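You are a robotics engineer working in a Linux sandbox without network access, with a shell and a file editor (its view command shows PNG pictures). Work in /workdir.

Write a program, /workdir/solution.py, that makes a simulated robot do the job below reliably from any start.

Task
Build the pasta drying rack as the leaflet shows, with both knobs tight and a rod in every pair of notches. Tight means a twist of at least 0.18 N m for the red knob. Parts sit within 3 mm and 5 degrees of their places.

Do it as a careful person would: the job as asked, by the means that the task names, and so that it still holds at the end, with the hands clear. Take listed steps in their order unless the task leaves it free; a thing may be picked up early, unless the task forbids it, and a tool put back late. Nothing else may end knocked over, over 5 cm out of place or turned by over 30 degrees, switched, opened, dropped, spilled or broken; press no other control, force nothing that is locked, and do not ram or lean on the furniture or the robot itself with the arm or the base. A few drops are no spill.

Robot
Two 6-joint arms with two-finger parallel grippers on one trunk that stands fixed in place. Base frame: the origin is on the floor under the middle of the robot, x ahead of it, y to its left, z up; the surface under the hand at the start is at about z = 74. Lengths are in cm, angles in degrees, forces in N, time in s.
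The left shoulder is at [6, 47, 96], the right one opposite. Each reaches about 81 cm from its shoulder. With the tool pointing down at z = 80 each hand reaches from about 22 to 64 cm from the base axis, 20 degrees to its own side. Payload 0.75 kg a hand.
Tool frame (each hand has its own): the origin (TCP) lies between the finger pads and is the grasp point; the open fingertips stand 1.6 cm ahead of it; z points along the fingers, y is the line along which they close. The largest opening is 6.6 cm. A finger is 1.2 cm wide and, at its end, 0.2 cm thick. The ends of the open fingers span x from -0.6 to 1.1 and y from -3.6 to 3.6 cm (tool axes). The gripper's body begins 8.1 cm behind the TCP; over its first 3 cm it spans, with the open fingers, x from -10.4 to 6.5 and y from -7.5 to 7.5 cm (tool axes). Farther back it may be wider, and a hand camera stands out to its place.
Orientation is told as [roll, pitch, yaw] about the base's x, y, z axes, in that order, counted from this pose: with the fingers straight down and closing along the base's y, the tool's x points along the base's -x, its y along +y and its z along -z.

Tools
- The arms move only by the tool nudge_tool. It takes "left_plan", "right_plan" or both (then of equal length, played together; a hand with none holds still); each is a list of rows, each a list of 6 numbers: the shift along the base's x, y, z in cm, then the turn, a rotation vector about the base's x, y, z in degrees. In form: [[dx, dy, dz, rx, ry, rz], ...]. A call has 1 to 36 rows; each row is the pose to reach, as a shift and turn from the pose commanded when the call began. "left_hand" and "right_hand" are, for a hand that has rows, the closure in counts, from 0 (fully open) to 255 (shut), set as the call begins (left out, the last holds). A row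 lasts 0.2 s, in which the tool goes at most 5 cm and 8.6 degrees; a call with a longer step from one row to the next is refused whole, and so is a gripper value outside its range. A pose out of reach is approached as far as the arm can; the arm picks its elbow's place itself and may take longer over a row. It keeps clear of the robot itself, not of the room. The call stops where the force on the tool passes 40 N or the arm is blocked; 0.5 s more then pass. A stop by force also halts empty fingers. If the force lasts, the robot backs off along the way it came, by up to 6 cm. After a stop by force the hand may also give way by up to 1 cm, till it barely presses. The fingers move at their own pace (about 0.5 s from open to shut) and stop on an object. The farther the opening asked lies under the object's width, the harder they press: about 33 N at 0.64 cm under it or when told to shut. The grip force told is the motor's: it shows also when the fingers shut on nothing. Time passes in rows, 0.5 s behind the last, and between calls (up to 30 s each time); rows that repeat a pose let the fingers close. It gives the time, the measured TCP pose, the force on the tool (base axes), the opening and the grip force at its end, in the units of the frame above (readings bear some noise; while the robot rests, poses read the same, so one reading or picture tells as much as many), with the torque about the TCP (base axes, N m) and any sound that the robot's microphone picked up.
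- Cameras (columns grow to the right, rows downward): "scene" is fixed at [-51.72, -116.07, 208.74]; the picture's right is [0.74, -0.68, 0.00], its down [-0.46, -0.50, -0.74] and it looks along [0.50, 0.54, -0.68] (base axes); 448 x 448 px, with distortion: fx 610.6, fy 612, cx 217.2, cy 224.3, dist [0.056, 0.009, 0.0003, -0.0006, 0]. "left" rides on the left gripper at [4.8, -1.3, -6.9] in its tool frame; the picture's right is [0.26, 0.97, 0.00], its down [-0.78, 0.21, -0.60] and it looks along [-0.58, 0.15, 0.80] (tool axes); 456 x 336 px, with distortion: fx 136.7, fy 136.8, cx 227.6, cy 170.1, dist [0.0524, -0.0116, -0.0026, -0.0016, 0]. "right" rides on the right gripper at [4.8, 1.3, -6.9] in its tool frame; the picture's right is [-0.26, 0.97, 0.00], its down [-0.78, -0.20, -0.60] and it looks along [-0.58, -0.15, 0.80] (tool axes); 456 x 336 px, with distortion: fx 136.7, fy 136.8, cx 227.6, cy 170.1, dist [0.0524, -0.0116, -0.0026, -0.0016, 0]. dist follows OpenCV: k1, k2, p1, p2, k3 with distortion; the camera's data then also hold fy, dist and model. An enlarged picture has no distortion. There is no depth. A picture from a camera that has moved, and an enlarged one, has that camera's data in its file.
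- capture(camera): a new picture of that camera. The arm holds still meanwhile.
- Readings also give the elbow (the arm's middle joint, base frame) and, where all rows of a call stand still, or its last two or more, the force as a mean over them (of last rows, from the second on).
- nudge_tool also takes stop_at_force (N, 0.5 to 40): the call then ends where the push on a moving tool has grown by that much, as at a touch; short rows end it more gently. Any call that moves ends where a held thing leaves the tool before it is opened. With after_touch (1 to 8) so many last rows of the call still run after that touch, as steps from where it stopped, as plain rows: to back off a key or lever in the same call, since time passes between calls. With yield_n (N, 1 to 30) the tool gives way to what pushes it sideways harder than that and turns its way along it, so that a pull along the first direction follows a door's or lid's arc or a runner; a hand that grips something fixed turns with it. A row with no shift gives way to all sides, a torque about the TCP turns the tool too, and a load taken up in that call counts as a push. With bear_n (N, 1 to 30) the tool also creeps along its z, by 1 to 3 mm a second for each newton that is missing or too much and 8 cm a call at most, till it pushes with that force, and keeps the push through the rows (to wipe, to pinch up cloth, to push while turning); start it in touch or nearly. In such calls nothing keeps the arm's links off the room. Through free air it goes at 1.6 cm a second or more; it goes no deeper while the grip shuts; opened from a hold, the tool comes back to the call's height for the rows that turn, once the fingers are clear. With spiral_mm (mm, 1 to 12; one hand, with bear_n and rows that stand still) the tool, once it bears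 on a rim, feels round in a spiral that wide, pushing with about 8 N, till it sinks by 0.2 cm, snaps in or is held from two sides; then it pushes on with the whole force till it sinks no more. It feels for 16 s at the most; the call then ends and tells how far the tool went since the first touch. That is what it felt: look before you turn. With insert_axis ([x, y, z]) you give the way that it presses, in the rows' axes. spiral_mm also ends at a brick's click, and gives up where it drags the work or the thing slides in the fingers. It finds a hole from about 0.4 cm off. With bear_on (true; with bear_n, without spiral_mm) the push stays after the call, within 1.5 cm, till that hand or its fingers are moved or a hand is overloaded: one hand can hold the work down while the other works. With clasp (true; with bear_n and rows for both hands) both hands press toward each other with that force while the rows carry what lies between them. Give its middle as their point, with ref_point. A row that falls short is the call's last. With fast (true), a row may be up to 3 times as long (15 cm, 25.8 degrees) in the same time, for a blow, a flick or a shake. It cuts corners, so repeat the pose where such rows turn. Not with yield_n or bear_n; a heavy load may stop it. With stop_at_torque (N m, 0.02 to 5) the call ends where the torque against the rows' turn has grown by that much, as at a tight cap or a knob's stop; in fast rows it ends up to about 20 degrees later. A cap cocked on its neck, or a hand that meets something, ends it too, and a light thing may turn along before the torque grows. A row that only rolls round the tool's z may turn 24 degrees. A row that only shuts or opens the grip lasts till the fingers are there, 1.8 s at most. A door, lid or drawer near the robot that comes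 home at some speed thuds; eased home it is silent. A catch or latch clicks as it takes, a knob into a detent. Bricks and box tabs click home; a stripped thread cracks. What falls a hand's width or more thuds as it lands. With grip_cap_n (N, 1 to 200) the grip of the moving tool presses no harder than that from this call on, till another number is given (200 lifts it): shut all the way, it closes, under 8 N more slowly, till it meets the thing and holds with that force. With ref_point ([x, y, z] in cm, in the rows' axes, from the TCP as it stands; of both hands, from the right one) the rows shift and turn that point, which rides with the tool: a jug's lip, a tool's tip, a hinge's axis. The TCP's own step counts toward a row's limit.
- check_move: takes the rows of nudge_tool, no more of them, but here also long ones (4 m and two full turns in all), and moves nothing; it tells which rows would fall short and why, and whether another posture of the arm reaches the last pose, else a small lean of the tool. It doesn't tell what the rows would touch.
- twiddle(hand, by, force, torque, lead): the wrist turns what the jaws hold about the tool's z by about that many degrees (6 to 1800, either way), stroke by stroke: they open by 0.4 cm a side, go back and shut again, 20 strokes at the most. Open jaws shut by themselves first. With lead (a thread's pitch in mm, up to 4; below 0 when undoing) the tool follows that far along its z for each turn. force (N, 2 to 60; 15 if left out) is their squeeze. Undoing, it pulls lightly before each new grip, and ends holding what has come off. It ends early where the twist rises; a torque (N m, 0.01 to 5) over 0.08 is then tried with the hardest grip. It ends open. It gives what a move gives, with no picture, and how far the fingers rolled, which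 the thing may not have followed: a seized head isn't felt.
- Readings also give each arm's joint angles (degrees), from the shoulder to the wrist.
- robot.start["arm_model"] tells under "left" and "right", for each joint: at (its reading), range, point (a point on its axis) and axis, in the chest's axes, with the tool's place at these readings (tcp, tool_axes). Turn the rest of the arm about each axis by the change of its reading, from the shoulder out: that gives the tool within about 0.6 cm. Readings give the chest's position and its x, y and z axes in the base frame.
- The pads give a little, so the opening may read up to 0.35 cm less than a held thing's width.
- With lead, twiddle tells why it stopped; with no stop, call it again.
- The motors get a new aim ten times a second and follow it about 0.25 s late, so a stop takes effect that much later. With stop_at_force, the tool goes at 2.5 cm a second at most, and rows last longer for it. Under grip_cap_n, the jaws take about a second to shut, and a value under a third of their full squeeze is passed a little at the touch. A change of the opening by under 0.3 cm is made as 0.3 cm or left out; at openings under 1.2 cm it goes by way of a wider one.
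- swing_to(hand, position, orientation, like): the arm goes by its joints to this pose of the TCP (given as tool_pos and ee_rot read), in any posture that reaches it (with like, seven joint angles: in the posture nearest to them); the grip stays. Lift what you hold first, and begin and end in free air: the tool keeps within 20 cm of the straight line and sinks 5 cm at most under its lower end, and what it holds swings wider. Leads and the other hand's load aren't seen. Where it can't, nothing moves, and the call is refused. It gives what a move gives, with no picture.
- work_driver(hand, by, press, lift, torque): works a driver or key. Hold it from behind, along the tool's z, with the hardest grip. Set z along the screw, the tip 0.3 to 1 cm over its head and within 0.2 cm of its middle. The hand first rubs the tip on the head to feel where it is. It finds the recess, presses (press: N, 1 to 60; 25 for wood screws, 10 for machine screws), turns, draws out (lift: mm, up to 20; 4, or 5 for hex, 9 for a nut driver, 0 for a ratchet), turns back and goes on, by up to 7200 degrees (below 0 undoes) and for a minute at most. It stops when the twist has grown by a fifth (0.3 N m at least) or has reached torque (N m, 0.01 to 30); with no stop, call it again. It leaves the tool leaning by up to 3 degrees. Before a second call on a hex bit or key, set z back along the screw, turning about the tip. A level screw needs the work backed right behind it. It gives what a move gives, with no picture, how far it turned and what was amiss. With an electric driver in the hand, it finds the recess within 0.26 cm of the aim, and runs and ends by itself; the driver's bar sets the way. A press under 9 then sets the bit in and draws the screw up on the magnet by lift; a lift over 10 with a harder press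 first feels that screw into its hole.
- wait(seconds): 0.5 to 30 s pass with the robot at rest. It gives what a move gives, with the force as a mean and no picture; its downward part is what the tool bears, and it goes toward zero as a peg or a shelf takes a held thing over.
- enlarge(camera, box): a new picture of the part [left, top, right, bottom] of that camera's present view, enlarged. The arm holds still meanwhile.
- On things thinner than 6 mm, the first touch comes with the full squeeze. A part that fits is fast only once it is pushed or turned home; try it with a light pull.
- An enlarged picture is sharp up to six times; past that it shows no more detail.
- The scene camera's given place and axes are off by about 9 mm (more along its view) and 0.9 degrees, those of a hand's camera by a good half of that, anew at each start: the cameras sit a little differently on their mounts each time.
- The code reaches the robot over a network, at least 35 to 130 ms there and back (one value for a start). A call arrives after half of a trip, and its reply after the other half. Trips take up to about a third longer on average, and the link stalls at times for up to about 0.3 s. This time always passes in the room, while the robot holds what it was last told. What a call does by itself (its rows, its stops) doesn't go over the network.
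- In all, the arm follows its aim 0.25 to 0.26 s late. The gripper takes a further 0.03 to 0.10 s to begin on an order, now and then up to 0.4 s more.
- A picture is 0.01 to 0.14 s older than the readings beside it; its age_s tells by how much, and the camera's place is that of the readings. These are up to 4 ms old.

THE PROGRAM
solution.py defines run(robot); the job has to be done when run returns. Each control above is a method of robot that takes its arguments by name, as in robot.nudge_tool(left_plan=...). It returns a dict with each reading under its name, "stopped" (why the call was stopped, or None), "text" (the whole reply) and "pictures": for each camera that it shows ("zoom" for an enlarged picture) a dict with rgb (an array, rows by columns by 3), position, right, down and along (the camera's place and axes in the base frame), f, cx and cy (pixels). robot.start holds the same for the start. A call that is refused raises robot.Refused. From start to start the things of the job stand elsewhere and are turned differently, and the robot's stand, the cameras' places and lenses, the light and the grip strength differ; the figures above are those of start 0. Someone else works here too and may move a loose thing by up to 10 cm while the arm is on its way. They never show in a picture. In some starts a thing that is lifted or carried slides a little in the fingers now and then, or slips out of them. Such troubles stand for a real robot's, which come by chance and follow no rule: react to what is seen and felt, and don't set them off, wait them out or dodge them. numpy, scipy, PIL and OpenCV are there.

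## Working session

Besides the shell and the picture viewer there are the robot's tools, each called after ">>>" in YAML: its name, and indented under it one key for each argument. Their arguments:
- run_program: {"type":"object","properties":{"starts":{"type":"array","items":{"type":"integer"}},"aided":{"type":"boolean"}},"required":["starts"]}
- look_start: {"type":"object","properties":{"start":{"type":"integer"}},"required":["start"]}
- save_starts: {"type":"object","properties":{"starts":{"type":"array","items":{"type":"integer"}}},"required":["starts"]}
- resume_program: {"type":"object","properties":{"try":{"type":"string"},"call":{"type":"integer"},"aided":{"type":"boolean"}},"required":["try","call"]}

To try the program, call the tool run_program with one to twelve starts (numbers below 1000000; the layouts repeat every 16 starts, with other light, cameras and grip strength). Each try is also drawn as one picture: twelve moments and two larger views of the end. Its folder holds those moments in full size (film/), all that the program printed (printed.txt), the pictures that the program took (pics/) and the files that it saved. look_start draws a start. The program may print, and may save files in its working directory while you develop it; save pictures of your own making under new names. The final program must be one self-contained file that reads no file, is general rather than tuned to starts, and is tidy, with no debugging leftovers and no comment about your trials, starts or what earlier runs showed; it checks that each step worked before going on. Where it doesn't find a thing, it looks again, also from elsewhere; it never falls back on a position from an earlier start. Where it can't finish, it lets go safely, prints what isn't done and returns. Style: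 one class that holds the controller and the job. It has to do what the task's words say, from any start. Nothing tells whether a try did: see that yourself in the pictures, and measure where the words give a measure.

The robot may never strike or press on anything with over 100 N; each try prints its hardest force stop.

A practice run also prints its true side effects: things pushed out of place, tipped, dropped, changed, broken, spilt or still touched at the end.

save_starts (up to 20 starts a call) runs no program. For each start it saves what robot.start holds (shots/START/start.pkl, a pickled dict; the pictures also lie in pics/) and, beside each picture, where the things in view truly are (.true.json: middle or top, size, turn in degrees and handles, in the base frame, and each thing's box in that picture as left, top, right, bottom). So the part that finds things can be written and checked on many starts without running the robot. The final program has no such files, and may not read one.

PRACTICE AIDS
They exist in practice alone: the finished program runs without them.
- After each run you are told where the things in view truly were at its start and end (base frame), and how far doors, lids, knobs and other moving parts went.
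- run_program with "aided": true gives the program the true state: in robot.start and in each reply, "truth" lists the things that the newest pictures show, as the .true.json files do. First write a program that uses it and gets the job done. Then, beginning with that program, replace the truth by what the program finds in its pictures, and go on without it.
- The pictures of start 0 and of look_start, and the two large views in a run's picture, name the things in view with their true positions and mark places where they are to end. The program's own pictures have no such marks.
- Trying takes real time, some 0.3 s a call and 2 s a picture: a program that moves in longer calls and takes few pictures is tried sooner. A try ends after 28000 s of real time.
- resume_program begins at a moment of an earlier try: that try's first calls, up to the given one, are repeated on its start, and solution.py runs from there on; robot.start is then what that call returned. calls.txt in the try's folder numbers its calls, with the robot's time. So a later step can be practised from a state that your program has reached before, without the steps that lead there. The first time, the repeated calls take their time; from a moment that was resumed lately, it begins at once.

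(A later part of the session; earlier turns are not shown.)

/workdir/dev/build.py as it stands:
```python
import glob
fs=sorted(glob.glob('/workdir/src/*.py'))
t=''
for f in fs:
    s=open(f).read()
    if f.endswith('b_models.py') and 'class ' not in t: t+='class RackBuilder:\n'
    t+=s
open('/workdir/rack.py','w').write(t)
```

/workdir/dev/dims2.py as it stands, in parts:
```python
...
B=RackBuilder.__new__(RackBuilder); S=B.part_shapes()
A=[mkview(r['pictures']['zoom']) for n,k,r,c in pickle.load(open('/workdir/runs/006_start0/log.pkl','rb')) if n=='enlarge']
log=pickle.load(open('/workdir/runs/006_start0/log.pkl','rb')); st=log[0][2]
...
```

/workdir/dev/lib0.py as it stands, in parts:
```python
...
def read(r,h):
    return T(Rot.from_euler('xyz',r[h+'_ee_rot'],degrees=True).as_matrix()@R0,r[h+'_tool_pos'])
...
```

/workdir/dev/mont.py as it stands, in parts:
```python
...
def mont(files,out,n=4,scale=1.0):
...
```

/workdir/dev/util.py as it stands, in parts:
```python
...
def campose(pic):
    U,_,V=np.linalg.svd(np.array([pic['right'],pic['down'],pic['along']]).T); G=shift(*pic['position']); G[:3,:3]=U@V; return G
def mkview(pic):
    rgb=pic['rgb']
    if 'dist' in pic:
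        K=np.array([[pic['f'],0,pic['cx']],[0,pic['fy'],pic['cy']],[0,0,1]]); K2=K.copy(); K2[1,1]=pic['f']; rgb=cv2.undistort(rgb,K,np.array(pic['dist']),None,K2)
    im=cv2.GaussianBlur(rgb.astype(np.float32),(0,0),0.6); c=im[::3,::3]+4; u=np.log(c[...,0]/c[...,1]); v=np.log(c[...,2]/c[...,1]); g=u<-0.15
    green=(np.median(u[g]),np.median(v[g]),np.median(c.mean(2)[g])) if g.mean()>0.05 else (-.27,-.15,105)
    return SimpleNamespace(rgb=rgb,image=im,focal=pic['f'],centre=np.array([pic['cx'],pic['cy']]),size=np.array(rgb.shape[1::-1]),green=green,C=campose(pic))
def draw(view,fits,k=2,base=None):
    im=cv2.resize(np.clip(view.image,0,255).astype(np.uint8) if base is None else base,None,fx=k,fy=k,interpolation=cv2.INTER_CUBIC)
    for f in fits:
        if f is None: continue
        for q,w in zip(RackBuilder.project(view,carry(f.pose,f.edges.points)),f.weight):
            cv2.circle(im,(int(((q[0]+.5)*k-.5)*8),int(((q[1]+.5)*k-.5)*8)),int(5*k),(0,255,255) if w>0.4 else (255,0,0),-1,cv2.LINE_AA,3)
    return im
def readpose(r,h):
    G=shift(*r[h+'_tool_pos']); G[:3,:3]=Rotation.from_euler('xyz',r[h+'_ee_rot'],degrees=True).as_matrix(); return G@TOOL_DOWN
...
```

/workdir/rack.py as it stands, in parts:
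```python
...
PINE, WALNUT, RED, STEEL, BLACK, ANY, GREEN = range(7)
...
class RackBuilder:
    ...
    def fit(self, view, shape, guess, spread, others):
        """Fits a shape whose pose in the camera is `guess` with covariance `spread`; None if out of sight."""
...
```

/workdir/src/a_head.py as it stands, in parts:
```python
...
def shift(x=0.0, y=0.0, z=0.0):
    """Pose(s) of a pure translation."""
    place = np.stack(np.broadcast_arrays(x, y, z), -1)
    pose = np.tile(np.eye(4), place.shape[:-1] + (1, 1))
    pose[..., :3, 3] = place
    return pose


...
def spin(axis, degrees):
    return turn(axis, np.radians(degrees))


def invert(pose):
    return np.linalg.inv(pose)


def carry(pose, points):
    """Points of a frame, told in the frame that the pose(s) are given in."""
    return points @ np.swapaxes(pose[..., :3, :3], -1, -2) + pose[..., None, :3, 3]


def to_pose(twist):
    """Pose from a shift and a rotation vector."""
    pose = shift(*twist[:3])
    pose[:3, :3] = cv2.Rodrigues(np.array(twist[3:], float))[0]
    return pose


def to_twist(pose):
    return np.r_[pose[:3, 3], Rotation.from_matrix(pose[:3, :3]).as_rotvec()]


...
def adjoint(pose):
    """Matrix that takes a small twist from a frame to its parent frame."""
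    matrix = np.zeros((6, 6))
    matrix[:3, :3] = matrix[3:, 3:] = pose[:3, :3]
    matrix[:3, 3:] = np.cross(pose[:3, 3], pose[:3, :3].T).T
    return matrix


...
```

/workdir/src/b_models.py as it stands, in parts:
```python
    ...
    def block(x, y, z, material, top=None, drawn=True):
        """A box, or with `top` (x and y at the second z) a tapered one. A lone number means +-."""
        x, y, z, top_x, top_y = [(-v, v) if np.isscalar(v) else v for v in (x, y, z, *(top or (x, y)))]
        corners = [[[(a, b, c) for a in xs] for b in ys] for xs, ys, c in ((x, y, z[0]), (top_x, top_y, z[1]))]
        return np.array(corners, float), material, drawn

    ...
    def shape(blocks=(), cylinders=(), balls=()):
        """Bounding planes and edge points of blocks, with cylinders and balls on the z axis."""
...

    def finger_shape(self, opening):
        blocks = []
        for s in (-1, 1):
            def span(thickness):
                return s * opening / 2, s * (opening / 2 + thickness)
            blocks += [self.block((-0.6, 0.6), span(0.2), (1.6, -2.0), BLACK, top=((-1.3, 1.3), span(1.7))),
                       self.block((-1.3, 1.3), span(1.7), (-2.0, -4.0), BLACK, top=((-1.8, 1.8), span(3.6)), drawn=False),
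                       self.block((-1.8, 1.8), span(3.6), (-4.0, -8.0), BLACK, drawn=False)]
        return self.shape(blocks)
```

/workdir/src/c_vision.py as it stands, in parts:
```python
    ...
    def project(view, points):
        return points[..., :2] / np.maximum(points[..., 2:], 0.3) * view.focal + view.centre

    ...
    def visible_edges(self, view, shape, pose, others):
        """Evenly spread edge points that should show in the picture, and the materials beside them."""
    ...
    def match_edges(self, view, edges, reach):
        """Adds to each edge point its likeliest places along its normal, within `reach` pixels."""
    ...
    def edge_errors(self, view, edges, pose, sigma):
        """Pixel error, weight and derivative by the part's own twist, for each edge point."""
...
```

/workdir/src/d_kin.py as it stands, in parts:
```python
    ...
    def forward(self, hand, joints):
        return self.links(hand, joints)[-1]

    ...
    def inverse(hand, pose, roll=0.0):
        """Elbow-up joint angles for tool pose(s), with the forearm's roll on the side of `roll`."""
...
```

>>> run_program:
  starts: [0]

```text
start 0: the program ran to its end; ended at 42 s after 38 calls; force stops 2, the hardest at 56 N; side effects: rack knob1 is still touched; picture: runs/008_start0/film.png
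truly, at the start (base frame, cm): rack base middle [47.5, -8.9, 75.5], turned -83.0 degrees; flour tray middle [40.9, -53.6, 74.9], turned -103.0 degrees; square upright middle [34.9, -30.6, 75.3], turned -80.0 degrees; notched bearer middle [23.1, -11.3, 74.9], turned -89.0 degrees; square upright middle [42.8, -36.5, 75.3], turned -90.0 degrees; notched bearer middle [31.5, -9.8, 74.9], turned 84.0 degrees; drying rod middle [45.7, 39.5, 74.7], turned -170.0 degrees; drying rod middle [44.0, 28.8, 75.6], turned -2.0 degrees; drying rod middle [43.9, 25.6, 75.6], turned -2.0 degrees; drying rod middle [43.8, 22.4, 75.6], turned -2.0 degrees; drying rod middle [43.7, 19.2, 75.6], turned -2.0 degrees; drying rod middle [43.6, 16.0, 75.6], turned -2.0 degrees; drying rod middle [43.5, 12.8, 75.6], turned -2.0 degrees; drying rod middle [43.5, 9.6, 75.6], turned -2.0 degrees; red knob middle [28.8, -51.2, 75.1], turned 162.0 degrees; red knob middle [27.1, -46.1, 75.1], turned -177.0 degrees
truly, at the end (base frame, cm): rack base middle [47.5, -8.9, 75.5], turned -83.0 degrees; flour tray middle [40.9, -53.6, 74.9], turned -103.0 degrees; square upright middle [34.9, -30.6, 75.3], turned -80.0 degrees; notched bearer middle [23.1, -11.3, 74.9], turned -89.0 degrees; square upright middle [42.8, -36.5, 75.3], turned -90.0 degrees; notched bearer middle [31.5, -9.8, 74.9], turned 84.0 degrees; drying rod middle [45.7, 39.5, 74.7], turned -170.0 degrees; drying rod middle [44.0, 28.8, 75.6], turned -2.0 degrees; drying rod middle [43.9, 25.6, 75.6], turned -2.0 degrees; drying rod middle [43.8, 22.4, 75.6], turned -2.0 degrees; drying rod middle [43.7, 19.2, 75.6], turned -2.0 degrees; drying rod middle [43.6, 16.0, 75.6], turned -2.0 degrees; drying rod middle [43.5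, 12.8, 75.6], turned -2.0 degrees; drying rod middle [43.5, 9.6, 75.6], turned -2.0 degrees; red knob middle [28.8, -51.2, 75.1], turned 162.0 degrees; red knob middle [26.2, -45.7, 75.1], turned 172.0 degrees
STOP nudge_tool stopped in row 3 (right hand): the force on the tool passed its limit at 56 N (the readings are from after the stop); the commanded pose is now the measured one
STOP nudge_tool stopped in row 2 (right hand): the force on the tool passed its limit at 56 N (the readings are from after the stop); the commanded pose is now the measured one
```

```bash
cd /workdir; python3 - <<'E'
import sys; sys.path.insert(0,'dev')
from util import *
log=pickle.load(open('runs/008_start0/log.pkl','rb'))
P=[r['pictures']['zoom']['rgb'] for n,k,r,c in log if n=='enlarge']
print(len(P))
g=lambda p:(255*(p/255.)**0.55).astype(np.uint8)
mont([g(p) for p in P[:9]],'pics/m1.png',3,1.2)
mont([g(p) if i<4 else p for i,p in enumerate(P[9:])],'pics/m2.png',3,1.0)
for n,k,r,c in log[-14:]:
    if n=='nudge_tool': print(r['right_tool_pos'],r['right_ee_rot'],r['stopped'])
print(log[-1][2]['text']); print({k:v for k,v in log[-1][2]['pictures']['zoom'].items() if k!='rgb'}); print(log[-2][2]['text'])
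E
```

```text
18
[31.74, -12.27, 83.54] [-0.7, 30.5, -0.1] None
[31.96, -12.18, 90.65] [-1.6, 1.5, 0.0] None
[30.8, -46.84, 83.86] [0.1, 0.7, -0.2] None
[29.03, -47.0, 79.99] [-0.1, -29.9, -0.2] None
[29.75, -45.49, 80.98] [-2.7, -25.7, 12.6] None
[32.34, -43.64, 76.01] [-3.0, -26.0, 12.8] stopped in row 3 (right hand): the force on the tool passed its limit at 56 N (the readings are from after the stop); the commanded pose is now the measured one
[32.58, -43.58, 76.0] [-2.6, -25.6, 13.1] stopped in row 2 (right hand): the force on the tool passed its limit at 56 N (the readings are from after the stop); the commanded pose is now the measured one
[27.45, -43.61, 76.05] [-3.0, -25.8, 13.2] None
2.75 times; it has an f, cx and cy of its own
{'position': array([ 19.99, -43.72,  80.12]), 'right': array([0.03, 1.  , 0.07]), 'down': array([ 0.46, -0.07,  0.88]), 'along': array([ 0.89,  0.01, -0.46]), 'f': 375.4, 'cx': 207.9, 'cy': 447.3, 'age_s': 0.031}
time: 42.1
left_tool_pos: [24.9, 30.13, 99.53]
left_ee_rot: [0.7, 0.8, 0.2]
left_wrist_force: [0.2, -0.8, 0.2]
left_moment: [0.07, 0.06, 0.02]
left_opening: 6.6
left_grip_force: 0.0
left_joint angles: [41.7, -17.8, 0.0, 121.1, 0.1, 77.8, 41.8]
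left_elbow: [3.4, 49.31, 126.4]
right_tool_pos: [27.45, -43.61, 76.05]
right_ee_rot: [-3.0, -25.8, 13.2]
right_wrist_force: [3.5, 0.4, -5.8]
right_moment: [-0.02, 0.25, 0.08]
right_opening: 6.58
right_grip_force: 0.1
right_joint angles: [10.7, 12.6, 0.0, 166.2, 4.5, -24.7, -6.4]
right_elbow: [18.2, -44.69, 124.0]
right hand out of reach, approached as far as the arm can: row 2 (row 2: the arm would meet the robot's body; short by 3.7 cm and 0.0 degrees)
right joints allow a turn about the tool's z of: [50.0, -20.0]
chest position: [-0.02, 0.01, 95.99]
chest axes: [[1.0, 0.0, 0.0], [0.0, 1.0, 0.0], [0.0, 0.0, 1.0]]
stops so far: 2, the hardest at 56 N
```

View /workdir/pics/m1.png

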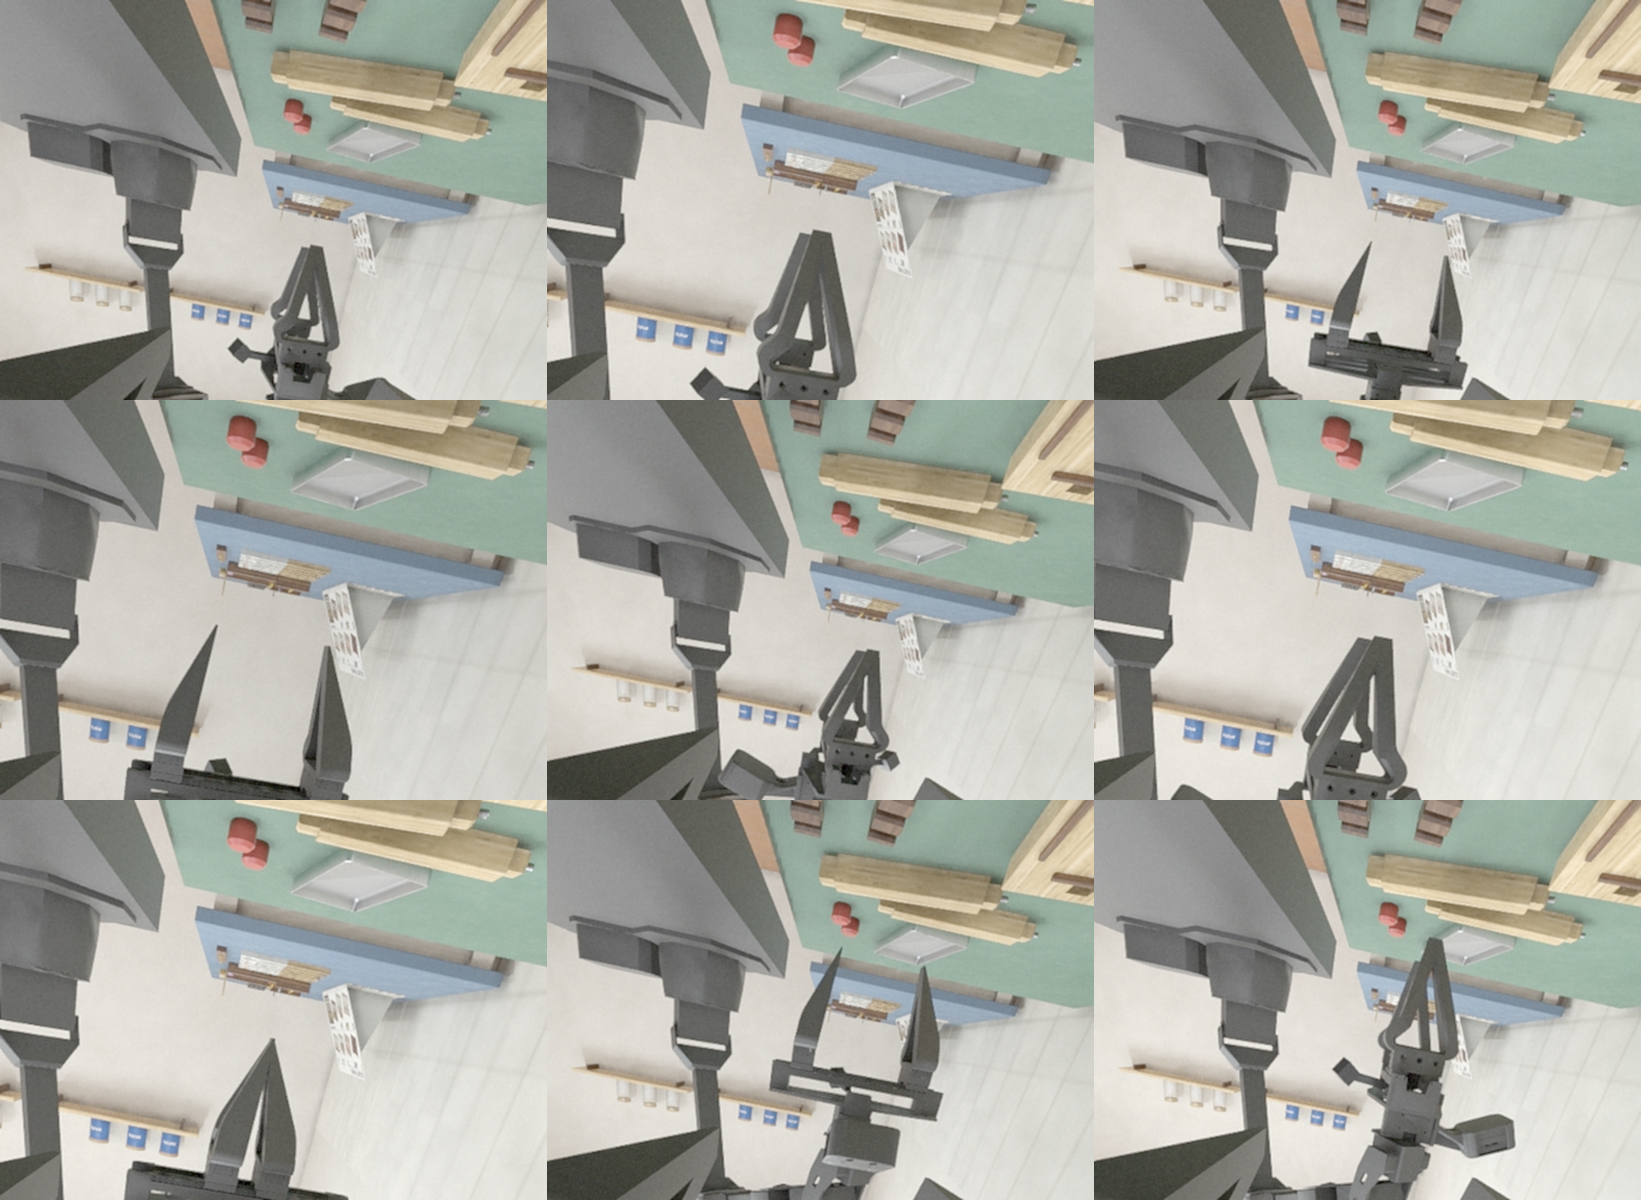

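View /workdir/pics/m2.png

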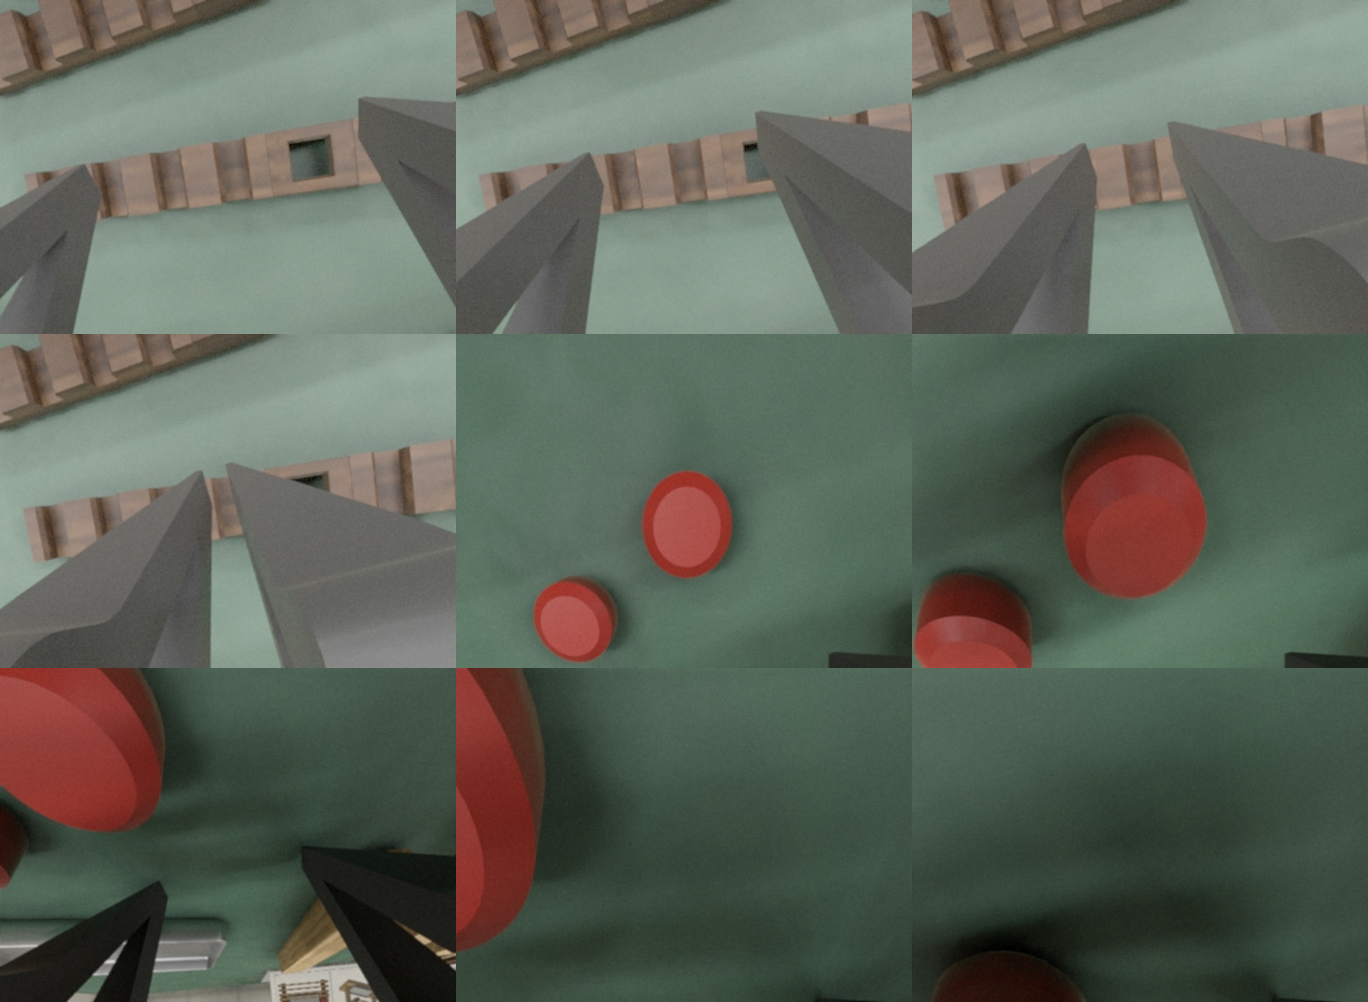

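```bash
cd /workdir; cat > dev/grip.py <<'E'
from util import *
B=RackBuilder.__new__(RackBuilder)
log=pickle.load(open('/workdir/runs/008_start0/log.pkl','rb')); st=log[0][2]
for n,k,r,c in log[-9:-5]:
    if n=='nudge_tool': print([l for l in r['text'].split('\n') if not l.startswith(('left','right_','chest'))])
V=[];last=st
for n,k,r,c in log:
    if 'time' in r: last=r
    if n=='enlarge': v=mkview(r['pictures']['zoom']); v.r=last; V.append(v)
off=np.radians([0.2,0.1,-0.09,-0.61,0.51,2.75])
def tool(v): return B.forward('right',B.inverse('right',readpose(v.r,'right'))+off)
ml=invert(readpose(st,'left'))@campose(st['pictures']['left'])
def rect(v,G,plane,c,res=30,U=(-12,9),W=(-20,3)):
    a,z=np.meshgrid(np.arange(*U,1/res),np.arange(*W,1/res)); P=np.stack([a,0*a+c,z] if plane=='y' else [0*a+c,a,z],-1)
    p=B.project(v,carry(G,P.reshape(-1,3))).reshape(a.shape+(2,))
    im=cv2.remap((255*(v.rgb/255.)**.5).astype(np.uint8),p.astype(np.float32),None,cv2.INTER_CUBIC)
    for i in range(U[0],U[1]):
        for j in range(W[0],W[1]): cv2.circle(im,(int((i-U[0])*res),int((j-W[0])*res)),2 if (i%5==0 or j%5==0) else 1,(255,0,0) if i*j else (0,0,255),-1)
    return im
if __name__=='__main__':
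    ims=[]
    for i,pl,c in((8,'y',0),(7,'x',0),(1,'y',3.3),(3,'x',0)):
        v=V[i]; G=invert(readpose(v.r,'left')@ml)@tool(v); print(invert(G)[:3,3])
        if i==1: c*=np.sign(invert(G)[1,3])
        ims.append(rect(v,G,pl,c) if i>5 else rect(v,G,pl,c,44,(-7,7),(-12,3)))
    mont(ims,'/workdir/pics/m1.png',2,1)
E
cd dev; python3 grip.py
```

```text
['time: 36.1', "right joints allow a turn about the tool's z of: [120.0, -120.0]"]
['time: 37.7', "right hand out of reach, approached as far as the arm can: row 2 (row 2: the arm can't take that pose from this posture; short by 0.7 cm and 3.0 degrees)", "right joints allow a turn about the tool's z of: [140.0, -130.0]"]
['time: 39.9', "right joints allow a turn about the tool's z of: [160.0, -130.0]", 'stops so far: 1, the hardest at 56 N', 'stopped in row 3 (right hand): the force on the tool passed its limit at 56 N (the readings are from after the stop); the commanded pose is now the measured one']
[ 2.41 31.79 -7.43]
[-31.73   2.42  -7.03]
[ 2.45 31.78 -0.96]
[-31.8    2.49  -0.74]
```

View /workdir/pics/m1.png

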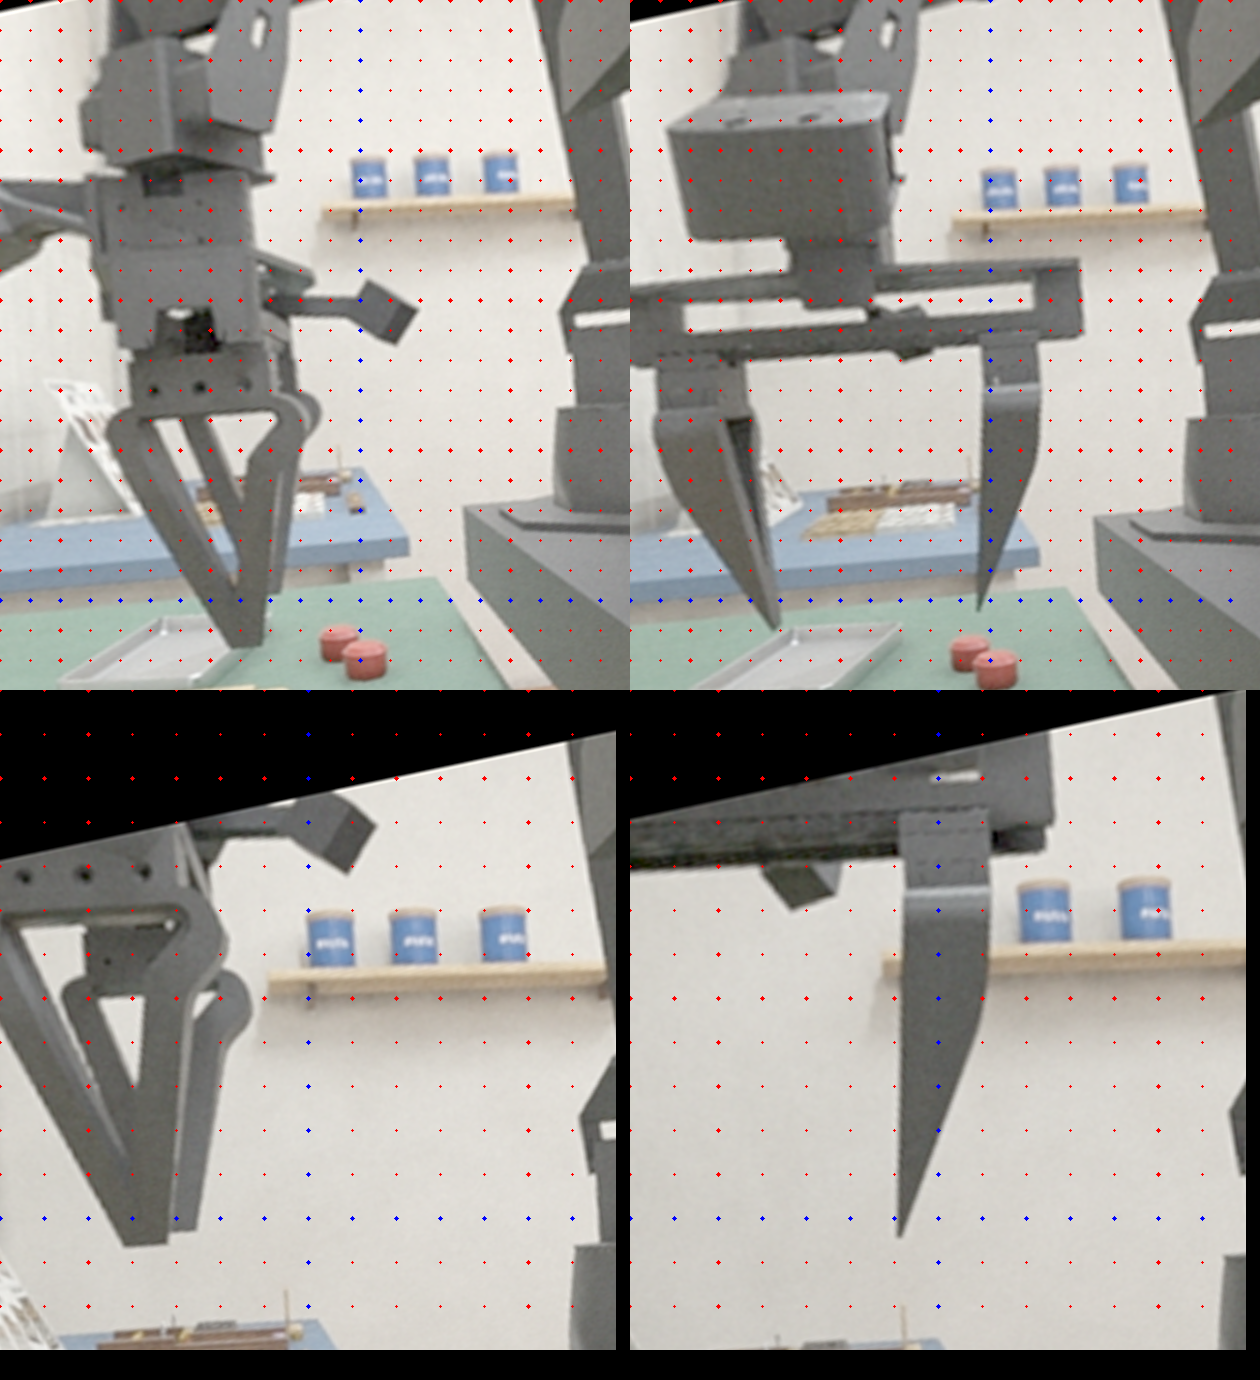

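```bash
cd /workdir/dev; cat > grip2.py <<'E'
from util import *
from scipy.optimize import least_squares
B=RackBuilder.__new__(RackBuilder)
def views(f):
    log=pickle.load(open(f'/workdir/runs/{f}/log.pkl','rb')); V=[];last=log[0][2]
    for n,k,r,c in log:
        if 'time' in r: last=r
        if n=='enlarge': v=mkview(r['pictures']['zoom']); v.r=last; v.cam=k['camera']; V.append(v)
    return V,log[0][2]
if __name__=='__main__':
    V,st=views('008_start0')
    mount=invert(readpose(st,'right'))@campose(st['pictures']['right'])@to_pose(np.r_[-0.22,0.25,0.56,np.radians([0,-.17,0])]); print(mount)
    V=V[9:13]; print([v.r['right_opening'] for v in V])
    def blocks(p,o):
        return [B.block((p[0],p[1]),(s*(o/2+p[2]),s*(o/2+p[2]+p[3])),(p[4],-2.0),BLACK,top=((p[5],p[6]),(s*(o/2+p[7]),s*(o/2+p[8])))) for s in(-1,1)]
    p=np.array([0,1.1,0,0.1,1.6,-1.6,1.65,0.25,1.6,0,0,0,0,0,0.]); p0=p.copy(); sig=np.array([.3]*9+[.1,.1,.1,.005,.005,.005])
    for it,reach in enumerate((20,10,5,3,3)):
        E=[]
        for v in V:
            G=invert(mount@to_pose(p[9:])); S=B.shape(blocks(p,v.r['right_opening'])); e=B.visible_edges(v,S,G,[])
            B.match_edges(v,e,reach); er,w,_=B.edge_errors(v,e,G,max(reach/2,1)); w=w*(e.points[:,2]>-1.7)*e.border
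            e.t=(B.project(v,carry(G,e.points))*e.normal).sum(1)+er; e.w=w
            # barycentric coordinates of edge points
            C=np.array([b[0] for b in blocks(p,v.r['right_opening'])]); k=(e.points[:,1]>0).astype(int); c=C[k]
            tz=(e.points[:,2]-c[:,0,0,0,2])/(c[:,1,0,0,2]-c[:,0,0,0,2]); q=c[:,0]+(c[:,1]-c[:,0])*tz[:,None,None,None]
            ty=(e.points[:,1]-q[:,0,0,1])/(q[:,1,0,1]-q[:,0,0,1]); tx=(e.points[:,0]-q[:,0,0,0])/(q[:,0,1,0]-q[:,0,0,0]); e.b=(k,tz,ty,tx); E.append(e)
        def pts(p,v,e):
            k,tz,ty,tx=e.b; c=np.array([b[0] for b in blocks(p,v.r['right_opening'])])[k]
            c=c[:,0]+(c[:,1]-c[:,0])*tz[:,None,None,None]; c=c[:,0]+(c[:,1]-c[:,0])*ty[:,None,None]; return c[:,0]+(c[:,1]-c[:,0])*tx[:,None]
        def res(p): return np.concatenate([((B.project(v,carry(invert(mount@to_pose(p[9:])),pts(p,v,e)))*e.normal).sum(1)-e.t)*np.sqrt(e.w) for v,e in zip(V,E)]+[2*(p-p0)/sig])
        p=least_squares(res,p).x; print(p.round(3),np.sqrt((res(p)**2).mean()),[round(e.w.mean(),2) for e in E])
    mont([draw(v,[SimpleNamespace(pose=invert(mount@to_pose(p[9:])),edges=SimpleNamespace(points=pts(p,v,e)),weight=e.w)],1.5,(255*(v.rgb/255.)**.5).astype(np.uint8)) for v,e in zip(V,E)],'/workdir/pics/m1.png',2,1)
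E
python3 grip2.py
```

```text
[[-0.26 -0.78 -0.58  4.28]
 [ 0.97 -0.2  -0.16  0.86]
 [ 0.   -0.6   0.8  -6.64]
 [ 0.    0.    0.    1.  ]]
[6.58, 3.98, 1.97, 0.58]
[-0.26  0.84  0.01  0.03  1.49 -1.47  1.44  0.38  1.83  0.1  -0.09 -0.04 -0.   -0.01 -0.  ] 1.0004577100916108 [np.float64(0.38), np.float64(0.3), np.float64(0.28), np.float64(0.24)]
[-0.22  0.78  0.    0.18  1.47 -1.54  1.44  0.41  1.77 -0.   -0.07 -0.04  0.    0.   -0.01] 0.5110349759143603 [np.float64(0.47), np.float64(0.38), np.float64(0.33), np.float64(0.32)]
[-0.21  0.78 -0.01  0.17  1.47 -1.49  1.45  0.36  1.73 -0.01 -0.06 -0.03  0.    0.   -0.01] 0.3038834833990874 [np.float64(0.47), np.float64(0.36), np.float64(0.3), np.float64(0.29)]
[-0.2   0.79 -0.01  0.16  1.46 -1.47  1.44  0.34  1.73 -0.01 -0.06 -0.02  0.    0.   -0.01] 0.2403094031516583 [np.float64(0.45), np.float64(0.36), np.float64(0.3), np.float64(0.29)]
[-0.2   0.79 -0.01  0.16  1.46 -1.47  1.44  0.34  1.73 -0.01 -0.06 -0.02  0.    0.   -0.01] 0.2413771029033121 [np.float64(0.45), np.float64(0.36), np.float64(0.3), np.float64(0.3)]
```

View /workdir/pics/m1.png

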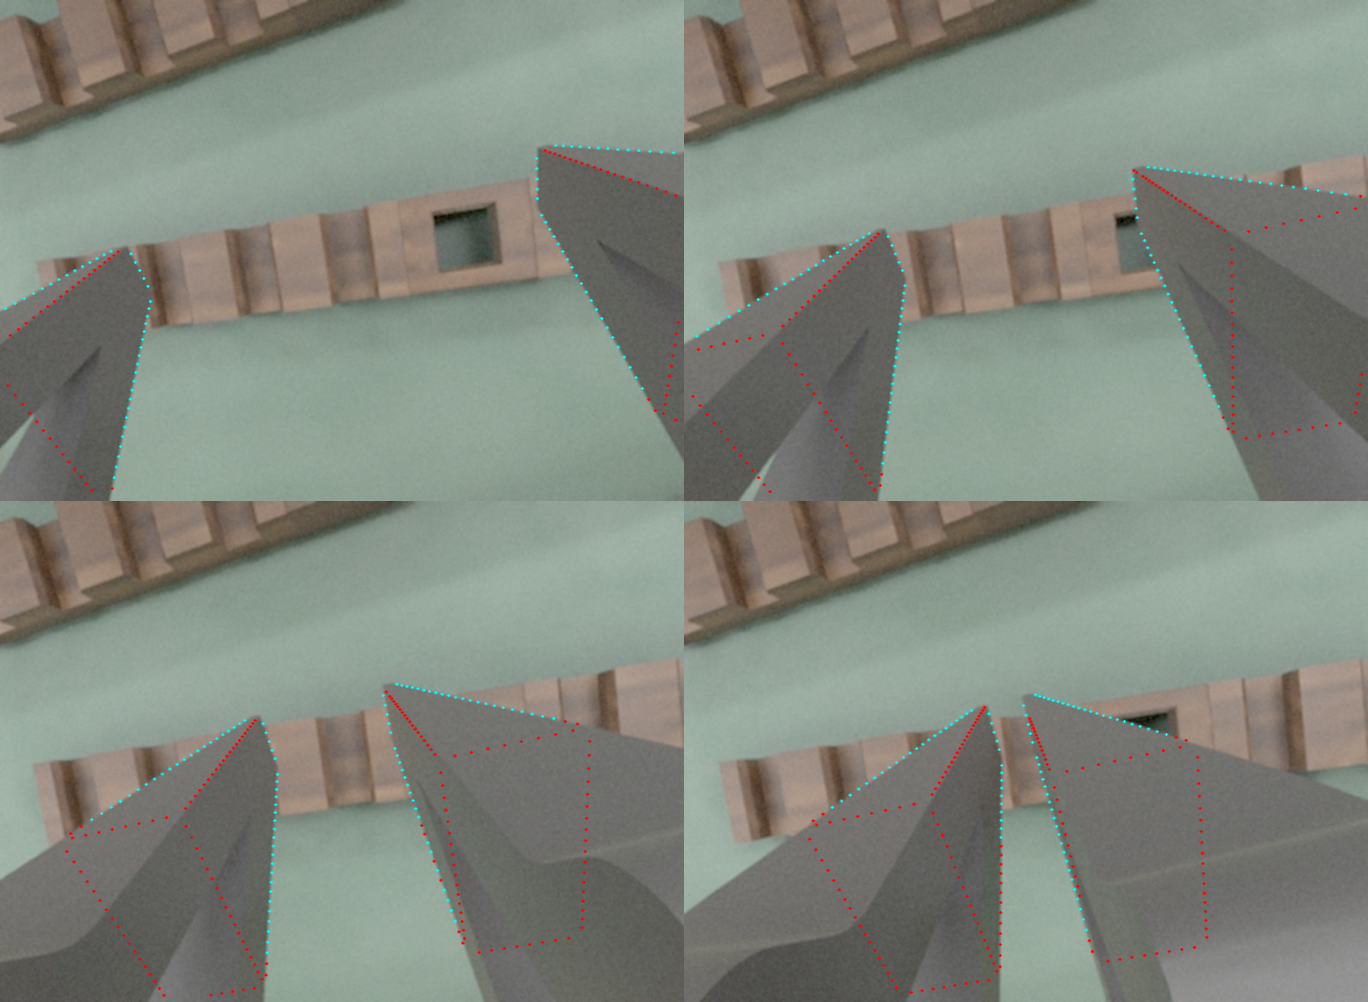

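```bash
cd /workdir; python3 - <<'E'
import re
s=open('src/b_models.py').read()
i=s.index('    def finger_shape')
s=s[:i]+'''    def finger_shape(self, opening):
        """Both fingers as tapered blocks, from sections of (z, x span, y span beyond the opening)."""
        sections = [(1.46, (-0.2, 0.79), (0, 0.16)), (-2.0, (-1.47, 1.44), (0.34, 1.73)),
                    (-3.4, (-2.1, 1.8), (0.4, 2.4)), (-5.0, (-3.2, 2.7), (0.5, 2.7)), (-8.0, (-3.2, 2.7), (0.5, 2.7))]
        return self.shape([self.block(x0, s * (opening / 2 + np.array(y0)), (z0, z1), BLACK, drawn=z0 > 0,
                                      top=(x1, s * (opening / 2 + np.array(y1))))
                           for (z0, x0, y0), (z1, x1, y1) in zip(sections, sections[1:]) for s in (-1, 1)])
'''
open('src/b_models.py','w').write(s)
E
python3 dev/build.py; cd dev; cat > dims3.py <<'E'
from grip2 import *
V,st=views('006_start0'); V8,_=views('008_start0')
mount=invert(readpose(st,'right'))@campose(st['pictures']['right'])@to_pose(np.r_[-0.22,0.25,0.56,np.radians([0,-.17,0])])@to_pose(np.r_[-.01,-.06,-.02,0,0,-0.008])
off=np.radians([0.2,0.1,-0.09,-0.61,0.51,2.75])
def cam(v): return B.forward('right',B.inverse('right',readpose(v.r,'right'))+off)@mount
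blk=B.block
def upright(L,w,ft,fw,ht,hw,stud,sr,ch):
    head=L+ht
    return B.shape([blk(w,w,(0,L),PINE),blk(fw,fw,(0,ch-ft),PINE),blk(fw,fw,(ch-ft,-ft),PINE,top=(fw-ch,fw-ch)),blk(hw,hw,(L,head-ch),PINE),blk(hw,hw,(head-ch,head),PINE,top=(hw-ch,hw-ch))],[(head,head+stud,sr,STEEL)])
def knob(r,h,r2,top): return B.shape(cylinders=[(0,h,r,RED),(h,top,r2,RED)])
def tray(x,y,z): return B.shape([blk(x,y,(z-.001,z),STEEL),blk(x-.07,y-.07,(0,z-.01),ANY,drawn=False)])
def run(make,p,items,steps,out,spread=cov([.15,.15,.05],[.3,.3,.5])):
    p=list(p)
    def fits(p):
        S=make(*p); R=[]
        for v,W in items:
            C=cam(v); A=adjoint(invert(W)@shift(*W[:3,3]))
            R.append(B.fit(v,S,invert(C)@W,A@spread@A.T,[(B.finger_shape(v.r['right_opening']),invert(mount))]))
        return R
    def score(p):
        t=0
        for (v,W),f in zip(items,fits(p)):
            if f is None: continue
            e,w,_=B.edge_errors(v,f.edges,f.pose,1.0); t+=(w*np.exp(-e**2/0.8))[f.edges.border].mean()
        return t
    for rnd in range(2):
        for i,d in enumerate(steps):
            if not d: continue
            c=[p[i]+d*k for k in range(-3,4)]; sc=[score(p[:i]+[x]+p[i+1:]) for x in c]; p[i]=round(c[int(np.argmax(sc))],3)
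            if rnd: print(i,p[i],np.round(np.array(sc)-max(sc),3))
    R=fits(p); print(p)
    for (v,W),f in zip(items,R):
        if f: print(round(f.quality,2),f.count,to_twist(invert(W)@cam(v)@f.pose))
    out+=[draw(v,[f],1) for (v,W),f in zip(items,R)]
out=[]
U=lambda x,y,a: shift(x,y,75.3)@spin('z',a+90)@spin('y',90)@shift(z=-8.75)
run(upright,[17.1,1.29,2.0,1.0,1.7,.8,.8,.3,.18],[(V[i],U(34.9,-30.6,-80)) for i in(18,19,20)]+[(V[i],U(42.8,-36.5,-90)) for i in(17,18)],[.05,.01,.05,.02,.05,.02,.07,.03,.04],out)
run(knob,[1.5,1.8,1.12,2.2],[(V8[i],shift(*c,74)) for i in(13,14) for c in((27.1,-46.1),(28.8,-51.2))],[.015,.04,.02,0],out)
run(tray,[8.97,4.97,1.78],[(V[i],shift(40.9,-53.6,74)@spin('z',-103)) for i in(21,22,23,24)],[.03,.03,0],out)
mont(out,'/workdir/pics/m1.png',4,0.9)
E
time python3 dims3.py
```

```text
0 17.0 [-0.02  0.   -0.01 -0.01 -0.01 -0.03 -0.05]
1 1.29 [-1.1  -0.53 -0.12  0.   -0.17 -0.43 -0.79]
2 2.0 [-0.18 -0.14 -0.09  0.   -0.11 -0.1  -0.13]
3 1.02 [-0.3  -0.23 -0.2   0.   -0.09 -0.37 -0.34]
4 1.85 [-0.18 -0.16 -0.07 -0.01  0.   -0.05 -0.12]
5 0.8 [-0.15 -0.12 -0.04  0.   -0.01 -0.14 -0.24]
6 0.8 [-0.01 -0.01 -0.    0.   -0.04 -0.05 -0.07]
7 0.21 [-0.03 -0.01  0.   -0.01 -0.04 -0.04 -0.07]
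8 0.22 [-0.18 -0.13 -0.07  0.   -0.08 -0.13 -0.24]
[17.0, 1.29, 2.0, 1.02, 1.85, 0.8, 0.8, 0.21, 0.22]
0.83 292 [ 0.02  0.04 -0.08  0.   -0.   -0.  ]
0.76 110 [ 0.01  0.02 -0.06  0.   -0.    0.  ]
0.84 69 [-0.    0.04 -0.11  0.    0.    0.  ]
0.85 148 [-0.03 -0.04  0.03 -0.   -0.   -0.  ]
0.86 154 [-0.08 -0.02  0.01 -0.01 -0.   -0.  ]
0 1.515 [-0.72 -0.32 -0.06  0.   -0.18 -0.5  -0.88]
1 1.8 [-0.17 -0.04 -0.    0.   -0.07 -0.09 -0.11]
2 1.1 [-0.02 -0.04 -0.04  0.   -0.01 -0.03 -0.04]
[1.515, 1.8, 1.1, 2.2]
0.87 96 [-0.06 -0.02  0.04  0.   -0.    0.  ]
0.58 108 [-0.01 -0.12 -0.   -0.   -0.   -0.  ]
0.48 135 [-0.08 -0.06  0.07  0.    0.    0.  ]
0.34 86 [-0.   -0.21  0.03 -0.    0.    0.  ]
0 9.09 [-0.13 -0.08 -0.05 -0.    0.   -0.03 -0.14]
1 5.03 [-0.23 -0.12 -0.04  0.   -0.05 -0.14 -0.29]
[9.09, 5.03, 1.78]
0.85 280 [ 0.1  -0.03 -0.02  0.   -0.    0.01]
0.84 638 [ 0.03  0.03 -0.22 -0.01 -0.    0.01]
0.8 335 [ 0.58 -0.4  -0.24 -0.   -0.01 -0.  ]
0.57 648 [ 0.47 -0.37 -0.23 -0.03 -0.01 -0.  ]
real	0m24.129s
user	0m23.750s
sys	0m0.320s
```

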